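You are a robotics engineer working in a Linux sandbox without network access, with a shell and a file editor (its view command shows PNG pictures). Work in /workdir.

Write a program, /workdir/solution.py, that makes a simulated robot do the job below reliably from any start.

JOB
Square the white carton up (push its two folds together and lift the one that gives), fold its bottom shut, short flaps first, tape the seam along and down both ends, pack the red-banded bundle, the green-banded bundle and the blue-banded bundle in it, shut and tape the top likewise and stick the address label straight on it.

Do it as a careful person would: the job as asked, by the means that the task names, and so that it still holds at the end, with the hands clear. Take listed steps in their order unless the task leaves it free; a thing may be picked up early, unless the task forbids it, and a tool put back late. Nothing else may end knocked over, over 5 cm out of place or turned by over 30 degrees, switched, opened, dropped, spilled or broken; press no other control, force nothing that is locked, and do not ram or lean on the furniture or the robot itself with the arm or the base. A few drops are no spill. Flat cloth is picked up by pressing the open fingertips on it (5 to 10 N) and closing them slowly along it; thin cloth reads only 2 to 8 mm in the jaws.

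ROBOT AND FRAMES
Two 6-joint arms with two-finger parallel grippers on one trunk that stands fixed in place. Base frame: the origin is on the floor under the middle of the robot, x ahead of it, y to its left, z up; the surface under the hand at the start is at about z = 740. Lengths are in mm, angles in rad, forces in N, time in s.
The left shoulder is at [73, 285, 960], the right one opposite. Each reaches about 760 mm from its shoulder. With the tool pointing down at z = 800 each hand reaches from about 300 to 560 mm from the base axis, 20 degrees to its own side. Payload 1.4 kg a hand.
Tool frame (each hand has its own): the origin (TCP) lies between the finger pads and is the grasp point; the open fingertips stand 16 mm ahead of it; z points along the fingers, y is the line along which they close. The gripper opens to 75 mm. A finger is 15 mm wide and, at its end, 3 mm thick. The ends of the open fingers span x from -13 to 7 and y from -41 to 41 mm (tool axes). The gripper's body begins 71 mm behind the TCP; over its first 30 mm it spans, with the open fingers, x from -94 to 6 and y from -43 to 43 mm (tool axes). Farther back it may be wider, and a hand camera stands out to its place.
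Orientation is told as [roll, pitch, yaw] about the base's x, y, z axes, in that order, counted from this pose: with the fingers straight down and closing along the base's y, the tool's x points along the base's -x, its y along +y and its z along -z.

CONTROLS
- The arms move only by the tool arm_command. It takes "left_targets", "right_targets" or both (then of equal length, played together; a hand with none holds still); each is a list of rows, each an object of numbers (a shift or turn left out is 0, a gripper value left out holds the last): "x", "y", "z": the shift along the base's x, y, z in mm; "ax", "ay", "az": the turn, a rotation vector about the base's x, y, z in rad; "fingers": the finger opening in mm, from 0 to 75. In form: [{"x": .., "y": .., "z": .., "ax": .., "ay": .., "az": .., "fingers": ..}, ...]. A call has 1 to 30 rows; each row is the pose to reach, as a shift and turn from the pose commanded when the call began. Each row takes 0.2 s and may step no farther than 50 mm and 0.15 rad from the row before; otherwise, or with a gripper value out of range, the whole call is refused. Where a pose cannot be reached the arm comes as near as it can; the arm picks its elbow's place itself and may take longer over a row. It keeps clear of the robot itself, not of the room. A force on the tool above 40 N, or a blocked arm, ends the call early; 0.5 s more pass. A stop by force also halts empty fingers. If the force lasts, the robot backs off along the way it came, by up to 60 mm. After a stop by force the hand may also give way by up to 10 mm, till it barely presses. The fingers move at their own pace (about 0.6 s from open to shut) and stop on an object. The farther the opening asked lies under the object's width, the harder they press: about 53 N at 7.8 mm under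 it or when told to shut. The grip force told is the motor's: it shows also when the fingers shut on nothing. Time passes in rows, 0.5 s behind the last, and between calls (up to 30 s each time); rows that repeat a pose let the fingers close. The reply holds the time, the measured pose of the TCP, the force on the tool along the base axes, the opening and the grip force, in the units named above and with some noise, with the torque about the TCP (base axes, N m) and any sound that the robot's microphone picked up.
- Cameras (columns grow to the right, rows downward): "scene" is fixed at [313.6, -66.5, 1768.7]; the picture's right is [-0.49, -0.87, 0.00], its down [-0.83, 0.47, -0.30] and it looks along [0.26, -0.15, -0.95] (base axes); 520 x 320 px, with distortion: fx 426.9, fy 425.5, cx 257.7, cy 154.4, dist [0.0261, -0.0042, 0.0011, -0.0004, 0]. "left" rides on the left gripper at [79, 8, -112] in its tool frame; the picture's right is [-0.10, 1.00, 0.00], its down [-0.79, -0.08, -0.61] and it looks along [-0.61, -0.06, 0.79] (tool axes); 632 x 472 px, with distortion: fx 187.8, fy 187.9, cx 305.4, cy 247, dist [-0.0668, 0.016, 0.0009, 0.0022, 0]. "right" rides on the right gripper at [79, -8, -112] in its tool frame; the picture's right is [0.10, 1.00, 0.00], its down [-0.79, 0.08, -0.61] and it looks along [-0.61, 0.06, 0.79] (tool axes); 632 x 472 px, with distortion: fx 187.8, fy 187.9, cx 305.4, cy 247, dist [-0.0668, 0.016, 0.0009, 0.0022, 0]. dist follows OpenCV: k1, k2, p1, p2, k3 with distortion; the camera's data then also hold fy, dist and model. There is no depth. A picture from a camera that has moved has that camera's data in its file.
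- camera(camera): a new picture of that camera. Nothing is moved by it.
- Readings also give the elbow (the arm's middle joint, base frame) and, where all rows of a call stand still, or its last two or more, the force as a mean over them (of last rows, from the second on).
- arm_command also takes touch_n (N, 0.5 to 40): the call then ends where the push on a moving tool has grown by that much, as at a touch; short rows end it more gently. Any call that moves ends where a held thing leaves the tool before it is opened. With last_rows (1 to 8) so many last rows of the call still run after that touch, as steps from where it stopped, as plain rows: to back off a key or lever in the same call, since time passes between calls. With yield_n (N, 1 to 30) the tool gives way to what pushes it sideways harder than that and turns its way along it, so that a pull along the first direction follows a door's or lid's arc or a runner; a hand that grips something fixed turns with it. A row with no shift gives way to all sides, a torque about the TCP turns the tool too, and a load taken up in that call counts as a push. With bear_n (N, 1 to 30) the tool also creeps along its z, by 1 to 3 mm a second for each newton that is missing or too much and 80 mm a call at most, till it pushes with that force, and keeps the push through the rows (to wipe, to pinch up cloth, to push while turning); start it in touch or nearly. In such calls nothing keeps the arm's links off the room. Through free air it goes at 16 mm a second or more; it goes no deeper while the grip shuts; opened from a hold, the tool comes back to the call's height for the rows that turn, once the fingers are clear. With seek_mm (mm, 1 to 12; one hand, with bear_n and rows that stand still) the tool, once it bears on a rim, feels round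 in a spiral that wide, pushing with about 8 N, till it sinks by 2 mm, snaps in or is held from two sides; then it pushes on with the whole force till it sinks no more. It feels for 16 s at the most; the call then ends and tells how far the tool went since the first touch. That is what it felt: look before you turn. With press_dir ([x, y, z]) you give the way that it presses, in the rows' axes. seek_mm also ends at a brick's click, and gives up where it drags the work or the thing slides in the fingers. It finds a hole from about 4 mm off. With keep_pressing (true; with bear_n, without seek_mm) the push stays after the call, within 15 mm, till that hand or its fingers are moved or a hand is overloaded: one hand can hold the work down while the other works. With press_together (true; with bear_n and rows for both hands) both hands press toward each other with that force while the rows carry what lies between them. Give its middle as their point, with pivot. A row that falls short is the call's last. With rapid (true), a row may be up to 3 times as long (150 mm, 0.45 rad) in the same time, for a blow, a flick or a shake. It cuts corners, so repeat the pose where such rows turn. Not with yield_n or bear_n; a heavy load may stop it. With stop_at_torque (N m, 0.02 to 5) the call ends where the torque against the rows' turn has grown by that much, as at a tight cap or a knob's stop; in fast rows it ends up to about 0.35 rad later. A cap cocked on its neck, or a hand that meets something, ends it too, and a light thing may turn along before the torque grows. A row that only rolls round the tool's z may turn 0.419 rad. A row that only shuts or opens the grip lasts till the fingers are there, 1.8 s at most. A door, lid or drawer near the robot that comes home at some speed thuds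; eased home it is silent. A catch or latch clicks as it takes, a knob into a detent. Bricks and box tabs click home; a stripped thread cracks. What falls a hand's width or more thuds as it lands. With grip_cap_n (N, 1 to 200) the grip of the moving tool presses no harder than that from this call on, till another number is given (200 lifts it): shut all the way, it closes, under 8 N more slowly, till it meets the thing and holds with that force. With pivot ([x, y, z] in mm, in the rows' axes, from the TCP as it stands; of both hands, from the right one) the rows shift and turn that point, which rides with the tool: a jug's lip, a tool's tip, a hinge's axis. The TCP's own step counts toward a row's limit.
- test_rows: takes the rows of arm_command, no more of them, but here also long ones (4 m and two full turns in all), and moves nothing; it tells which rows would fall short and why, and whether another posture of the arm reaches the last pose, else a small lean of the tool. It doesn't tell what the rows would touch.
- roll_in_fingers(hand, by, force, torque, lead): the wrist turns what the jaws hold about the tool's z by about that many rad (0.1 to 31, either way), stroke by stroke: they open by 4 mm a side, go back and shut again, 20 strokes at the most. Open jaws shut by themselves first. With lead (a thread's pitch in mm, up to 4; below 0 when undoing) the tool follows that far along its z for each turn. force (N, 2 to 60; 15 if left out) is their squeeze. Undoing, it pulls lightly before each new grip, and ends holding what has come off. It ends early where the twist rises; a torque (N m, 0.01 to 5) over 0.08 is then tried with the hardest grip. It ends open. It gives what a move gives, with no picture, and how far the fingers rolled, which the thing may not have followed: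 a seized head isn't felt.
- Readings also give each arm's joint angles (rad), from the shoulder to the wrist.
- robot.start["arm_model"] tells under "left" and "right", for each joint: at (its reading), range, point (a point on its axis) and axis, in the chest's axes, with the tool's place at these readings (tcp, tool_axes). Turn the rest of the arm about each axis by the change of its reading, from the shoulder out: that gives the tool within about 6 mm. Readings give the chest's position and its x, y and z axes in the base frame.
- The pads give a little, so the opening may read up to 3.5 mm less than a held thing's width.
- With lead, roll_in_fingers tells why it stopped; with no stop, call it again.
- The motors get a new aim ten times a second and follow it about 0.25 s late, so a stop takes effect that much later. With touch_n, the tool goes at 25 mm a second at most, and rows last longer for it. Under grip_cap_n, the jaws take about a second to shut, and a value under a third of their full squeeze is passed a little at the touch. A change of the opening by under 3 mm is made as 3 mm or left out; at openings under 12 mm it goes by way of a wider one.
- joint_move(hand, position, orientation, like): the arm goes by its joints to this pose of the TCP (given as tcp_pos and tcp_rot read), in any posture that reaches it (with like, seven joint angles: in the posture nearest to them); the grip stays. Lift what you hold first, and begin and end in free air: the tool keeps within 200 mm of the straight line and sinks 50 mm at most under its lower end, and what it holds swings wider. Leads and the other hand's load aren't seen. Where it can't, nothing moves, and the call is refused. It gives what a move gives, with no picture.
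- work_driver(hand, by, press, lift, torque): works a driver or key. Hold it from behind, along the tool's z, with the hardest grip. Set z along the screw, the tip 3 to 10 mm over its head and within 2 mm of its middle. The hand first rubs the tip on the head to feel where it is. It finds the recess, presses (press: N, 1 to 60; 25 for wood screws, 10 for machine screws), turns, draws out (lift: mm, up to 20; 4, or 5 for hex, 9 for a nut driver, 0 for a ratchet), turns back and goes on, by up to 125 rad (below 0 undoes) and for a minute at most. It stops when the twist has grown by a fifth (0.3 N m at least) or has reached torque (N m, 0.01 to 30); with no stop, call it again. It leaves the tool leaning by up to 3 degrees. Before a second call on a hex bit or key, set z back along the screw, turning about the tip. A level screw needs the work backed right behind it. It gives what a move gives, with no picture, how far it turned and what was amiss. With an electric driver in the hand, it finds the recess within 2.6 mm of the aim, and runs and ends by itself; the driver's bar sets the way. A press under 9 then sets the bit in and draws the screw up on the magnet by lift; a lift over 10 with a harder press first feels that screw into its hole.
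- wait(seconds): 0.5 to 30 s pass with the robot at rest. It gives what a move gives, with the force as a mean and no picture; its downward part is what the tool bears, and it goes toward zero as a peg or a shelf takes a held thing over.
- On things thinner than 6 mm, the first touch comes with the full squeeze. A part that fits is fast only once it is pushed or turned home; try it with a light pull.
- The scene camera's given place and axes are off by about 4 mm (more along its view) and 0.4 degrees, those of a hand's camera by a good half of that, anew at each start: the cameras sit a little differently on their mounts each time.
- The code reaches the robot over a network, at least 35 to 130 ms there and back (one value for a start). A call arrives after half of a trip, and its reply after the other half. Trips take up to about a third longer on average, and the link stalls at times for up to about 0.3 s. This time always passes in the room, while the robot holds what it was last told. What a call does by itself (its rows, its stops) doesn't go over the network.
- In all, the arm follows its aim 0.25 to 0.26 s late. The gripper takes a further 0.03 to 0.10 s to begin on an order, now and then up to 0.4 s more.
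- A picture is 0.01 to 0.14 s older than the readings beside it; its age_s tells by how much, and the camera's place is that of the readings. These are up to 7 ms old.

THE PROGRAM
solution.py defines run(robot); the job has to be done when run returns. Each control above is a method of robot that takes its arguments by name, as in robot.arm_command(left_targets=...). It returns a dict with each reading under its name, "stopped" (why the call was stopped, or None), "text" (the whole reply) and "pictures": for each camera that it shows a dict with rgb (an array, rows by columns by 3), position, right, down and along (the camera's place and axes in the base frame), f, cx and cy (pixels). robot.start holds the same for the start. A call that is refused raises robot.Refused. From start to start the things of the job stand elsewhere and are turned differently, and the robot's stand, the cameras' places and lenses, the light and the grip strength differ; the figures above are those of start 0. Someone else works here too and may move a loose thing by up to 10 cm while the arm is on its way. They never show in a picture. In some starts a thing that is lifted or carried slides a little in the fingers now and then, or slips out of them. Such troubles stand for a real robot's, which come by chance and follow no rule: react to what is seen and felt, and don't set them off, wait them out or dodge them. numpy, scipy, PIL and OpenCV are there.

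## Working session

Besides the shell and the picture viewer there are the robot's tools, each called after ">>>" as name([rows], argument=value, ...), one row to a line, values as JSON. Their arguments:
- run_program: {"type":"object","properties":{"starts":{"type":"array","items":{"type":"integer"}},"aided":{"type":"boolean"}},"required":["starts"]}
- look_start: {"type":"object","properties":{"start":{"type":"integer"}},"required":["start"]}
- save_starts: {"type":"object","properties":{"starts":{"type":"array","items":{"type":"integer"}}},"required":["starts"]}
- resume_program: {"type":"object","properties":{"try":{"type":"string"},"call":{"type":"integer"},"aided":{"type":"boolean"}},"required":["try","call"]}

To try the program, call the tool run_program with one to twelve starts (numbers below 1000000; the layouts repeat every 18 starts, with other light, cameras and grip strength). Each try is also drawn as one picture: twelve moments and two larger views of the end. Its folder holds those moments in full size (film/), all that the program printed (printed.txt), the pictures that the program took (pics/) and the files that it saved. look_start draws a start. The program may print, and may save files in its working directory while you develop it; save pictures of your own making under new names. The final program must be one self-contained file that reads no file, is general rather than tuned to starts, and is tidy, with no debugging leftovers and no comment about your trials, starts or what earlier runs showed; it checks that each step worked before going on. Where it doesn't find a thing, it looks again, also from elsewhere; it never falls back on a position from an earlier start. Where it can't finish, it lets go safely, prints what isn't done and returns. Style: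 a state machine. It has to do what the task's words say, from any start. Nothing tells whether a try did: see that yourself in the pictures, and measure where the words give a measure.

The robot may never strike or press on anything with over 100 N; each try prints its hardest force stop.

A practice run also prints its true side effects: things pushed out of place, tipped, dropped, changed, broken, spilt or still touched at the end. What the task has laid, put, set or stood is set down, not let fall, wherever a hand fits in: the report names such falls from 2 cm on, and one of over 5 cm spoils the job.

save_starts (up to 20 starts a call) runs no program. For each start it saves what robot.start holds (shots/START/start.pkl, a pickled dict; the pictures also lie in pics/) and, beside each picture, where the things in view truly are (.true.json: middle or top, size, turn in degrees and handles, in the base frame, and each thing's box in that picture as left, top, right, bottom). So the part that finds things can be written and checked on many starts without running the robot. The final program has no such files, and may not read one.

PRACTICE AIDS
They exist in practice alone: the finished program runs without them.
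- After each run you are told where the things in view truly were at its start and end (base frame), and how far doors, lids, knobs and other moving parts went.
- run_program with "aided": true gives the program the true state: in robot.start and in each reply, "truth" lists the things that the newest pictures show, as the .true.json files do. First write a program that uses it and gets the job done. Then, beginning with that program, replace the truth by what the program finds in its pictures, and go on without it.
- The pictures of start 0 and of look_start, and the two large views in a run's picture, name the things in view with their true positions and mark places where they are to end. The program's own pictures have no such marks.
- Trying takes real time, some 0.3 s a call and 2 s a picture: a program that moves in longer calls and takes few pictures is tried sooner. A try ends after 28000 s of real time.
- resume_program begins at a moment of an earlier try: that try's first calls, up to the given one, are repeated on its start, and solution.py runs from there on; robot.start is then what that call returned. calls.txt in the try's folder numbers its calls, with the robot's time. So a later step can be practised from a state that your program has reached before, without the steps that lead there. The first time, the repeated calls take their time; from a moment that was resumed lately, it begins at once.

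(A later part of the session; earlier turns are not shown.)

View /workdir/v/a.png

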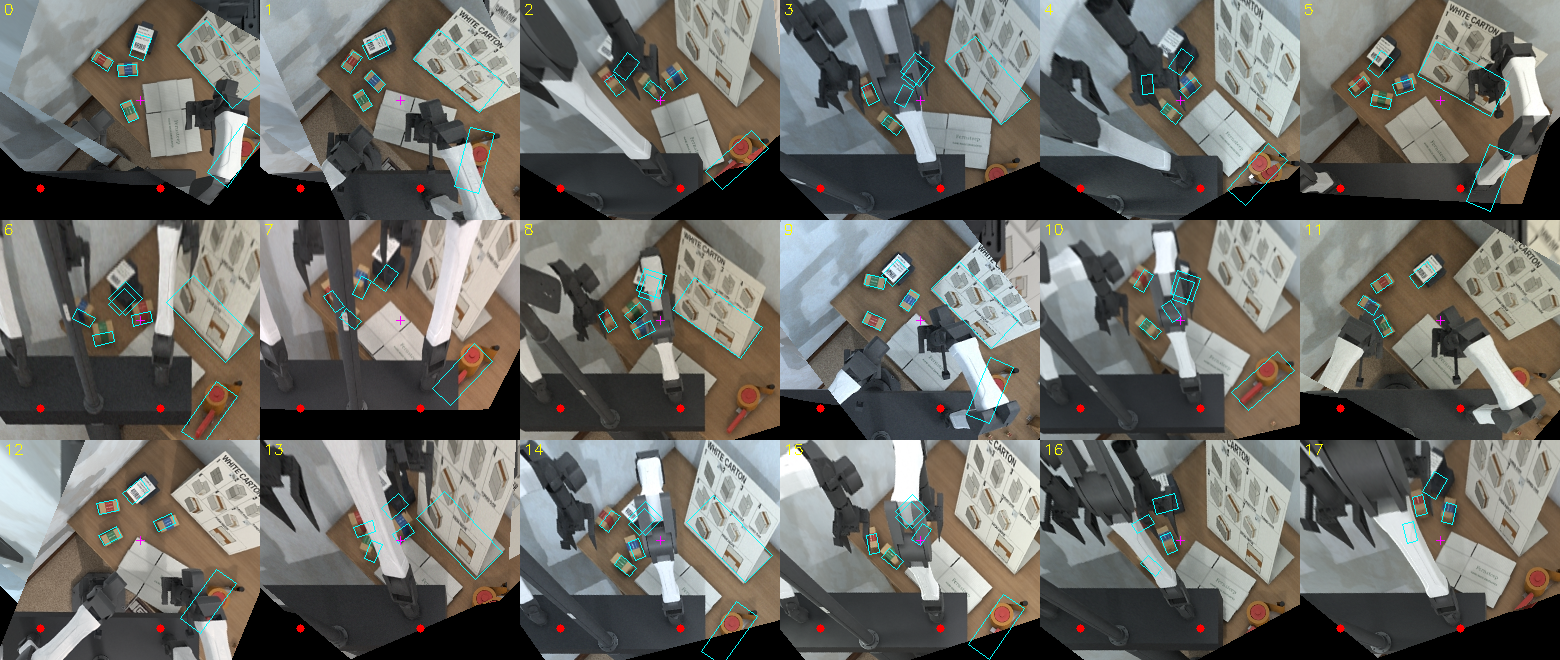

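```bash
cd /workdir; wc -l src/*.py; cat src/a_core.py
```

```text
   260 src/a_core.py
   251 src/b_body.py
   168 src/c_see.py
    47 src/d_carton.py
   140 src/dbg.py
    11 src/e10.py
    34 src/e11.py
    34 src/e12.py
    23 src/e13.py
    17 src/e14.py
    24 src/e15.py
    13 src/e16.py
    19 src/e17.py
    16 src/e18.py
    28 src/e19.py
    29 src/e20.py
    24 src/e21.py
    19 src/e22.py
    23 src/e23.py
    30 src/e24.py
    22 src/e25.py
    20 src/e26.py
    30 src/e27.py
     4 src/e28.py
     8 src/e29.py
    13 src/e30.py
    11 src/e31.py
    14 src/e32.py
     9 src/e33.py
    15 src/e34.py
    11 src/e35.py
    13 src/e36.py
    10 src/e37.py
    12 src/e38.py
     6 src/e39.py
    16 src/e40.py
    10 src/e41.py
    11 src/e42.py
    13 src/e43.py
    10 src/e44.py
    13 src/e45.py
    12 src/e46.py
    19 src/e47.py
    12 src/e48.py
    34 src/e7.py
    21 src/e8.py
    27 src/e9.py
    18 src/off.py
    69 src/x_fold.py
    20 src/x_gun.py
     6 src/x_iron.py
    43 src/x_lib.py
    49 src/x_pinch.py
  1811 total
import math

import cv2
import numpy as np
from scipy.ndimage import map_coordinates
from scipy.spatial.transform import Rotation

X, Y, Z = np.eye(3)
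TABLE = 740.0
DEG = math.pi / 180


class Failed(Exception):
    """A step could not be done."""


# ---------------------------------------------------------------- geometry

def norm(v):
    return np.linalg.norm(v, axis=-1)


def unit(v):
    v = np.asarray(v, float)
    return v / norm(v)[..., None]


def turn(v):
    """Rotation matrix of a rotation vector (or of an array of them)."""
    return Rotation.from_rotvec(np.asarray(v, float)).as_matrix()


def turn_of(R):
    return Rotation.from_matrix(R).as_rotvec()


def about(axis, angle):
    """Rotation matrices about one unit axis."""
    K = np.array([[0, -axis[2], axis[1]], [axis[2], 0, -axis[0]], [-axis[1], axis[0], 0]], float)
    angle = np.asarray(angle, float)[..., None, None]
    return np.eye(3) + np.sin(angle) * K + (1 - np.cos(angle)) * (K @ K)


def wrap(angle):
    return (angle + math.pi) % (2 * math.pi) - math.pi


def axes(z, x=None, y=None):
    """Rotation matrix with this z axis and, as nearly as can be, this x or y axis."""
    z = unit(z)
    if x is None:
        x = np.cross(y, z)
    x = unit(x - z * np.dot(x, z))
    return np.column_stack([x, np.cross(z, x), z])


class Pose:
    """A rigid placement; p and R may carry leading array dimensions."""

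    def __init__(self, p=(0, 0, 0), R=np.eye(3)):
        self.p, self.R = np.array(p, float), np.array(R, float)

    def __matmul__(self, other):
        return Pose(self.p + (self.R @ other.p[..., None])[..., 0], self.R @ other.R)

    def __add__(self, shift):
        return Pose(self.p + shift, self.R)

    def __getitem__(self, index):
        return Pose(self.p[index], self.R[index])

    def inverse(self):
        back = np.swapaxes(self.R, -1, -2)
        return Pose(-(back @ self.p[..., None])[..., 0], back)

    def at(self, points):
        """Points of this frame in the outer frame."""
        points = np.asarray(points, float)
        if points.ndim == 1:
            return self.R @ points + self.p
        return points @ np.swapaxes(self.R, -1, -2) + self.p[..., None, :]

    def local(self, points):
        return (np.asarray(points, float) - self.p) @ self.R

    def nudged(self, change):
        """Shifted by change[:3] and turned by change[3:] (degrees), both in its own axes."""
        return self @ Pose(change[:3], turn(np.asarray(change[3:6]) * DEG))

    def toward(self, other, part):
        return Pose(self.p + part * (other.p - self.p), turn(part * turn_of(other.R @ self.R.T)) @ self.R)

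    def gap(self, other):
        return norm(other.p - self.p), norm(turn_of(other.R @ self.R.T))


def flat_pose(x, y, yaw, z=TABLE):
    return Pose([x, y, z], about(Z, yaw))


def yaw_of(pose):
    return math.atan2(pose.R[1, 0], pose.R[0, 0])


class Block:
    """An oriented box that the arms keep clear of."""

    def __init__(self, pose, size):
        self.pose, self.half = pose, np.asarray(size, float) / 2

    def distance(self, points):
        d = np.abs(self.pose.local(points)) - self.half
        return norm(np.maximum(d, 0)) + np.minimum(d.max(-1), 0)


def block(pose, low, high):
    low, high = np.array(low, float), np.array(high, float)
    return Block(pose @ Pose((low + high) / 2), high - low)


def solve(residual, x, prior, scale, rounds=5):
    """Robust least squares. prior holds the spread allowed to each unknown around its first value."""
    x = np.array(x, float)
    first, prior = x.copy(), np.asarray(prior, float)
    for k in range(rounds):
        r = residual(x)
        if k % 3 == 0:
            J = np.array([(residual(x + 0.01 * e) - r) / 0.01 for e in np.eye(len(x))]).T
        width = scale * max(1.0, 2.0 ** (rounds - 3 - k))
        weight = 1 / (width ** 2 + r ** 2)
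        H = J.T @ (J * weight[:, None]) + np.diag(prior ** -2.0)
        x -= np.linalg.solve(H, J.T @ (weight * r) + (x - first) / prior ** 2)
    return x, np.sqrt(np.diag(np.linalg.inv(H)))


# ---------------------------------------------------------------- arm model

LOW = np.array([-2.583, -1.536, 0.035, -1.536, 0.035, -2.059])
HIGH = np.array([3.019, 2.059, 3.054, 1.536, 3.107, 2.059])
STIFFNESS = np.array([80, 80, 80, 10, 10, 10.0])               # N m per rad, of the joint servos
FLEX = np.array([0.08, 0.08, 0.03, 0.35, 0.35, 0.35]) * DEG    # rad per N m, unseen by the encoders
PLAY = np.array([0, 0, 0, 0.13, 0.13, 0]) * DEG
UPPER_ARM, FOREARM, ELBOW_BEND = 264.0, math.hypot(245, 60), math.atan2(60, 245)
WRIST_TO_TOOL = np.array([44.0, 0, 166.3])
TIP = np.array([0, 0, 16.0])
READ_UPRIGHT = np.diag([-1.0, 1.0, -1.0])


def hand_balls(opening):
    """The gripper and its camera as balls (x, y, z, radius) in the tool frame."""
    balls = []
    for side in (1, -1):
        for z, xs, r in ((14, (-6, 4), 2), (5, (-13, -4, 4), 3), (-7, (-22, -9, 3), 4.5), (-21, (-32, -15, 1), 7),
                         (-37, (-46, -24, -2), 10), (-58, (-80, -55, -30, -5), 14)):
            balls += [(x, side * (opening / 2 + r), z, r) for x in xs]
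        balls += [(x, side * 26, -86, 19) for x in (-77, -44, -11)]
    balls += [(x, 0, -86, 19) for x in (-77, -11)] + [(-44, 0, z, 35) for z in (-120, -155, -190)]
    balls += [(10, 0, -125, 14), (40, 0, -125, 14), (82, -9, -120, 24), (82, 9, -120, 24)]
    return np.array(balls, float)


class Arm:
    """One arm: its kinematics, what was last read from it, and how far these readings are off."""

    def __init__(self, name):
        self.name, self.side = name, 1 if name == 'left' else -1
        self.base = np.array([60.0, 300.0 * self.side, 960.0])
        self.tool_axes = np.array([[1.0, 0, 0], [0, 0, -self.side], [0, self.side, 0]])
        self.errors = np.zeros(15)      # joint zeros (deg), base shift (mm), camera mount (mm, deg)
        self.load = np.zeros((0, 4))    # what the hand holds, as balls in the tool frame
        self.weight = (0.0, TIP)        # its weight, and where in the tool frame that acts
        self.fingers = 75.0
        self.trim = np.zeros(6)
        self.q = self.read = self.sent = self.aim = self.force = self.opening = self.squeeze = None

    def chain(self, q):
        """Tool pose, joint places and joint axes for joint angles (or an array of them)."""
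        q = np.asarray(q, float)
        R0 = about(Z, -self.side * q[..., 0])
        R1, R2, R3 = (R0 @ about(Y, q[..., 1:k].sum(-1)) for k in (2, 3, 4))
        R4 = R3 @ about(-self.side * X, q[..., 4])
        R = R4 @ about(Y, q[..., 5]) @ self.tool_axes
        shoulder = self.base + 20 * R0[..., 0]
        elbow = shoulder + UPPER_ARM * R1[..., 2]
        wrist = elbow + R2 @ np.array([-60.0, 0, 245])
        cross = wrist + 74 * R3[..., 2]
        places = np.stack([shoulder - 20 * R0[..., 0], shoulder, elbow, wrist, cross, cross], -2)
        ways = np.stack([-self.side * R0[..., 2], R0[..., 1], R0[..., 1], R0[..., 1],
                         -self.side * R3[..., 0], R4[..., 1]], -2)
        return Pose(cross + R @ WRIST_TO_TOOL, R), places, ways

    def tool(self, q):
        return self.chain(q)[0]

    def joints(self, pose):
        """Joint angles for a tool pose (or an array of them), and their least room to a limit."""
        d = pose.p - pose.R @ WRIST_TO_TOOL - self.base
        heading = np.arctan2(d[..., 1], d[..., 0])
        R = about(Z, -heading) @ pose.R
        q4 = np.arccos(np.clip(-self.side * R[..., 1, 2], -1, 1))
        pitch = np.arctan2(R[..., 0, 2], R[..., 2, 2])
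        roll = about(-self.side * X, -q4) @ about(Y, -pitch) @ R @ self.tool_axes.T
        out = np.hypot(d[..., 0], d[..., 1]) - 20 - 74 * np.sin(pitch)
        up = d[..., 2] - 74 * np.cos(pitch)
        c = (out ** 2 + up ** 2 - UPPER_ARM ** 2 - FOREARM ** 2) / (2 * UPPER_ARM * FOREARM)
        bend = np.arccos(np.clip(c, -1, 1))
        q1 = np.arctan2(out, up) - np.arctan2(FOREARM * np.sin(bend), UPPER_ARM + FOREARM * np.cos(bend))
        q2 = bend + ELBOW_BEND
        q = np.stack([-self.side * heading, q1, q2, wrap(pitch - q1 - q2), q4,
                      np.arctan2(roll[..., 0, 2], roll[..., 0, 0])], -1)
        room = np.minimum(np.minimum(q - LOW, HIGH - q).min(-1), bend - 0.25 - 3 * np.maximum(c - 1, 0))
        return q, room

    def torques(self, q, force, point, moment=(0, 0, 0)):
        """Joint torques (N m) that a force at a point of the tool and a moment (N mm) give."""
        tool, places, ways = self.chain(q)
        return (ways * (np.cross(tool.at(point) - places, force) + moment)).sum(-1) / 1000

    def sag(self, q, outside=0.0):
        """How far the links bend beyond the encoders, under their weight and outside torques."""
        tool, places, ways = self.chain(q)
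        masses = ((1.24, (places[1] + places[2]) / 2), (0.85, (places[2] + places[3]) / 2),
                  (0.46, 0.3 * places[3] + 0.7 * places[4]), (0.35, tool.at([-44, 0, -160])),
                  (0.6, tool.at([-35, 0, -90])))
        torque = np.zeros(6) + outside
        for k, (mass, centre) in enumerate(masses):
            torque[:k + 2] += (ways * np.cross(centre - places, -9.81e-3 * mass * Z)).sum(-1)[:k + 2]
        return FLEX * torque + PLAY * np.tanh(torque / 0.05)

    def order(self, q, torque=0.0):
        """The joint command that holds the arm at q, carries its load and exerts these torques."""
        torque = torque + self.torques(q, self.weight[0] * Z, self.weight[1])
        return q - self.sag(q, -torque) + torque / STIFFNESS + self.trim

    def bent(self):
        """The joints as read, with the bending that the present load gives."""
        strain = self.q - self.joints(self.sent)[0]
        strain -= np.clip(strain, -0.7 * DEG, 0.7 * DEG)
        return self.q + self.sag(self.q, strain * STIFFNESS)

    def true_pose(self, bent=None, errors=None):
        bent = self.bent() if bent is None else bent
        errors = self.errors if errors is None else errors
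        return self.tool(bent + errors[:6] * DEG) + errors[6:9]

    def reach(self, pose):
        """The readings at which the tool truly stands at this pose, and their room to the limits."""
        q, room = self.joints(pose + -self.errors[6:9])
        q = q - self.errors[:6] * DEG
        return q, np.minimum(room, np.minimum(q - LOW, HIGH - q).min(-1))

    def balls(self, q, opening=None, load=None):
        """Centres and radii of balls that fill the arm and its load, for readings q."""
        tool, places, _ = self.chain(np.asarray(q) + self.errors[:6] * DEG)
        hand = np.vstack([hand_balls(self.fingers if opening is None else opening),
                          self.load if load is None else load])
        links = [places[..., a, :] * (1 - t) + places[..., a + 1, :] * t
                 for a, t in ((1, 0.45), (1, 0.7), (1, 1), (2, 0.25), (2, 0.5), (2, 0.75), (2, 1), (3, 0.6))]
        centres = np.concatenate([np.stack(links, -2), tool.at(hand[:, :3])], -2) + self.errors[6:9]
        return centres, np.r_[42, 42, 52, 48, 44, 40, 42, 40, hand[:, 3]]
```

```bash
cd /workdir; cat src/b_body.py
```

```text
# ---------------------------------------------------------------- moving

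SHELF = block(Pose(), (-130, -390, 835), (145, 390, 900))
ROW_MM, ROW_RAD = 46.0, 0.135
NEAR_TIP = np.clip(20 + 0.3 * hand_balls(0)[:, 2], 0, None)     # room that the fingers need not keep at work


def all_turns(directions=200, rolls=12):
    """Orientations spread evenly over all that there are."""
    k = np.arange(directions) + 0.5
    up, around = 1 - 2 * k / directions, k * math.pi * (3 - math.sqrt(5))
    ring = np.sqrt(1 - up ** 2)
    frames = np.array([axes(z, x=X) for z in np.column_stack([ring * np.cos(around), ring * np.sin(around), up])])
    return (frames[:, None] @ about(Z, np.arange(rolls) * 2 * math.pi / rolls)).reshape(-1, 3, 3)


TURNS = all_turns()


class Step:
    """Where the tool is to be, the force that it is to exert at a point of it, and the opening."""

    def __init__(self, pose, push=None, fingers=None, point=TIP, moment=(0, 0, 0)):
        self.pose, self.push, self.fingers, self.point, self.moment = pose, push, fingers, point, moment


class Body:
    """Both arms, moved in terms of where the tools truly are."""

    def __init__(self, robot):
        self.robot = robot
        self.left, self.right = Arm('left'), Arm('right')
        self.arms = (self.left, self.right)
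        self.things = {'shelf': SHELF}
        self.random = np.random.default_rng(1)
        self.note(robot.start)
        for arm in self.arms:
            arm.fingers = min(arm.opening, 75.0)
            self.rebase(arm)

    def other(self, arm):
        return self.right if arm is self.left else self.left

    def note(self, reply):
        for arm in self.arms:
            if arm.name + '_tcp_pos' in reply:
                R = Rotation.from_euler('xyz', reply[arm.name + '_tcp_rot']).as_matrix() @ READ_UPRIGHT
                arm.read = Pose(reply[arm.name + '_tcp_pos'], R)
                arm.q = arm.joints(arm.read)[0]
                arm.force = np.array(reply[arm.name + '_contact_force'], float)
                arm.opening, arm.squeeze = reply[arm.name + '_opening'], reply[arm.name + '_grasp_force']
        return reply

    def rebase(self, arm):
        """Takes the pose as read for the commanded one, as the robot does after a stop."""
        arm.sent, arm.trim = arm.read, np.zeros(6)
        arm.aim = Step(arm.true_pose())

    def command(self, arm, step):
        """The joint command that brings about a step."""
        q, room = arm.reach(step.pose)
        if room < -0.03:
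            raise Failed(f'the {arm.name} arm cannot reach {np.round(step.pose.p)}')
        return arm.order(q, 0.0 if step.push is None else arm.torques(q, step.push, step.point, step.moment))

    def play(self, paths, **options):
        """Sends rows of (joint command, opening), 30 to a call. Gives the reason of a stop, or None."""
        count = max(len(path) for path in paths.values())
        for first in range(0, count, 30):
            targets, last = {}, {}
            for arm, path in paths.items():
                rows = []
                for k in range(first, min(count, first + 30)):
                    q, fingers = path[min(k, len(path) - 1)]
                    last[arm] = pose = arm.tool(np.clip(q, LOW, HIGH))
                    values = np.r_[pose.p - arm.sent.p, turn_of(pose.R @ arm.sent.R.T)]
                    rows.append(dict(zip(('x', 'y', 'z', 'ax', 'ay', 'az'), map(float, values))))
                    if fingers is not None:
                        rows[-1]['fingers'] = arm.fingers = float(fingers)
                targets[arm.name + '_targets'] = rows
            reply = self.note(self.robot.arm_command(**targets, **options))
            stopped = reply['stopped'] or next((key for key in reply if 'out of reach' in key), None)
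            for arm in paths:
                arm.sent = last[arm]
                if stopped:
                    self.rebase(arm)
            if stopped:
                return stopped
        return None

    def follow(self, steps, speed=120.0, **options):
        """Takes one or both tools along straight lines through their steps, in time with each other."""
        paths = {arm: [] for arm in steps}
        before = {arm: (arm.aim.pose, arm.joints(arm.sent)[0]) for arm in steps}
        for k in range(max(map(len, steps.values()))):
            legs, count = {}, 1
            for arm, own in steps.items():
                step = own[min(k, len(own) - 1)]
                (start, q0), q1 = before[arm], self.command(arm, step)
                legs[arm] = (start, step, q0 - arm.reach(start)[0], q1 - arm.reach(step.pose)[0])
                for mm, rad in (start.gap(step.pose), arm.tool(q0).gap(arm.tool(q1))):
                    count = max(count, math.ceil(max(mm, 200 * rad) / min(0.2 * speed, 40)),
                                math.ceil(rad / 0.12))
                before[arm] = (step.pose, q1)
            for arm, (start, step, extra0, extra1) in legs.items():
                for part in np.arange(1, count + 1) / count:
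                    q = arm.reach(start.toward(step.pose, part))[0]
                    paths[arm].append((q + extra0 + part * (extra1 - extra0), step.fingers))
        for arm, own in steps.items():
            arm.aim = own[-1]
        return self.play(paths, **options)

    def move(self, arm, pose, fingers=None, push=None, point=TIP, speed=120.0, **options):
        return self.follow({arm: [Step(pose, push, fingers, point)]}, speed, **options)

    def shift(self, arm, by, **options):
        return self.move(arm, arm.aim.pose + by, **options)

    def grip(self, arm, fingers, **options):
        """Opens or shuts the fingers where they are, and gives the opening reached."""
        self.play({arm: [(arm.joints(arm.sent)[0], fingers)] * 2}, **options)
        return arm.opening

    def settle(self, arm, within=0.8, tries=3):
        """Works off what joint friction leaves between the aim and the tool, in free air."""
        for _ in range(tries):
            now = arm.true_pose()
            if norm(now.at(TIP) - arm.aim.pose.at(TIP)) < within:
                break
            arm.trim = np.clip(arm.trim + arm.reach(arm.aim.pose)[0] - arm.reach(now)[0], -0.04, 0.04)
            self.follow({arm: [arm.aim]})

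    # ------------------------------------------------------------ finding a way

    def clearance(self, arm, q, opening=None, load=None, ignore=(), other_q=None, touching=False):
        """The least distance of the arm at readings q from the table, the things and the other arm."""
        centres, radii = arm.balls(q, opening, load)
        if touching:
            radii[8:8 + len(NEAR_TIP)] -= NEAR_TIP
        least = (centres[..., 2] - radii).min(-1) - TABLE
        for name, thing in self.things.items():
            if not name.startswith(tuple(ignore)):
                part, extra = (slice(3, None), 12) if thing is SHELF else (slice(None), 0)
                least = np.minimum(least, (thing.distance(centres[..., part, :]) - radii[part]).min(-1) - extra)
        if 'arm' not in ignore:
            other = self.other(arm)
            spots, sizes = other.balls(other.q if other_q is None else other_q)
            d = (centres ** 2).sum(-1)[..., None] + (spots ** 2).sum(-1) - 2 * centres @ spots.T
            least = np.minimum(least, (np.sqrt(np.maximum(d, 0)) - sizes - radii[:, None]).min((-1, -2)) - 12)
        own = norm(centres[..., 8:, None, :] - centres[..., None, :5, :]) - radii[8:, None] - radii[:5]
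        return np.minimum(least, own.min((-1, -2)) + 20)

    def rate(self, arm, poses, **options):
        """Scores an array of poses by their room to the joint limits and to things; below 0 is unfit."""
        q, room = arm.reach(poses)
        score = np.minimum(room / 0.15, 1)
        fit = room > 0
        if fit.any():
            parts = np.array_split(q[fit], fit.sum() // 300 + 1)
            free = np.concatenate([self.clearance(arm, part, **options) for part in parts])
            score[fit] = np.minimum(score[fit], free / 20)
        return score

    def fitness(self, arm, spot, turns=TURNS, point=TIP, **options):
        """Scores the orientations in which a point of the tool could be at a spot."""
        return self.rate(arm, Pose(spot - turns @ point, turns), touching=True, **options)

    @staticmethod
    def sequence(scores, turns=TURNS, stiff=0.5):
        """The orientations, one for each array of scores, that score best and differ least."""
        fit = [np.flatnonzero(score > max(score.max() - 0.6, -0.5)) for score in scores]
        if not all(map(len, fit)):
            raise Failed('no posture fits')
        cost, came = (1 - scores[0][fit[0]]) ** 2, []
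        for score, before, now in zip(scores[1:], fit, fit[1:]):
            apart = (3 - turns[now].reshape(-1, 9) @ turns[before].reshape(-1, 9).T)    # about the angle squared
            total = cost + stiff * apart * (1 + 4 * apart)
            came.append(total.argmin(1))
            cost = total.min(1) + (1 - score[now]) ** 2
        path = [int(cost.argmin())]
        for back in came[::-1]:
            path.append(back[path[-1]])
        chosen = [among[k] for among, k in zip(fit, path[::-1])]
        return turns[chosen], min(score[k] for score, k in zip(scores, chosen))

    def way(self, arm, goal, margin, ignore):
        """Corners of a free path in joint space from the arm's aim to the goal."""
        start = arm.reach(arm.aim.pose)[0]
        ends = np.array([start, goal])
        at_ends = np.minimum(self.clearance(arm, ends, ignore=ignore) - 1, margin)
        lever = np.array([550, 550, 420, 260, 190, 120])

        def free(a, b):
            q = np.linspace(a, b, int(np.abs(b - a) @ lever / 14) + 2)
            away = norm((q[:, None] - ends) * lever)
            need = np.minimum(margin, (at_ends + 0.12 * away).min(-1))
            return all((self.clearance(arm, q[k::4], ignore=ignore) >= need[k::4]).all()
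                       for k in range(min(4, len(q))))

        if free(start, goal):
            return [start, goal]
        trees = [[(start, None)], [(goal, None)]]
        for k in range(1500):
            spread = 0.25 + k / 500
            target = np.clip(start + self.random.random() * (goal - start) + self.random.normal(0, spread, 6),
                             LOW + 0.05, HIGH - 0.05)
            joined = []
            for tree in (trees if k % 2 else trees[::-1]):
                near = int(norm((np.array([node[0] for node in tree]) - target) * lever).argmin())
                if not joined:
                    target = tree[near][0] + (target - tree[near][0]) * min(
                        1.0, 160 / norm((target - tree[near][0]) * lever))
                if not free(tree[near][0], target):
                    break
                tree.append((target, near))
                joined.append(tree)
            if len(joined) == 2:
                halves = []
                for tree in trees:
                    index, half = len(tree) - 1, []
                    while index is not None:
                        half.append(tree[index][0])
                        index = tree[index][1]
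                    halves.append(half)
                path = halves[0][::-1] + halves[1][1:]
                for _ in range(40):
                    i, j = sorted(self.random.integers(0, len(path) - 1, 2))
                    a, b = (path[n] + self.random.random() * (path[n + 1] - path[n]) for n in (i, j))
                    if i < j and free(a, b):
                        path[i + 1:j + 1] = [a, b]
                return path
        raise Failed(f'no free way for the {arm.name} arm')

    def travel(self, arm, pose, fingers=None, margin=18.0, ignore=(), pace=1.0):
        """Goes to a pose through free air, around whatever is known to be in the way."""
        goal, room = arm.reach(pose)
        if room < -0.01:
            raise Failed(f'the {arm.name} arm cannot reach {np.round(pose.p)}')
        corners = self.way(arm, goal, margin, ignore)
        dense = np.vstack([np.linspace(a, b, int(np.abs(b - a).max() / 0.004) + 2)
                           for a, b in zip(corners, corners[1:])])
        tools = arm.tool(dense)
        angles = norm(turn_of(tools.R[1:] @ np.swapaxes(tools.R[:-1], -1, -2)))
        rows = np.r_[0, np.cumsum(np.maximum(norm(np.diff(tools.p, axis=0)) / ROW_MM, angles / ROW_RAD))] / pace
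        marks = np.linspace(0, rows[-1], math.ceil(rows[-1]) + 1)
        marks = np.r_[marks[min(1, len(marks) - 1)] / 2, marks[1:-1], max(rows[-1] - 0.2, 0), rows[-1]]
        arm.trim, arm.aim = np.zeros(6), Step(pose)
        path = [dense[min(np.searchsorted(rows, mark), len(dense) - 1)] for mark in np.sort(marks)]
        return self.play({arm: [(arm.order(q), fingers) for q in path]})
```

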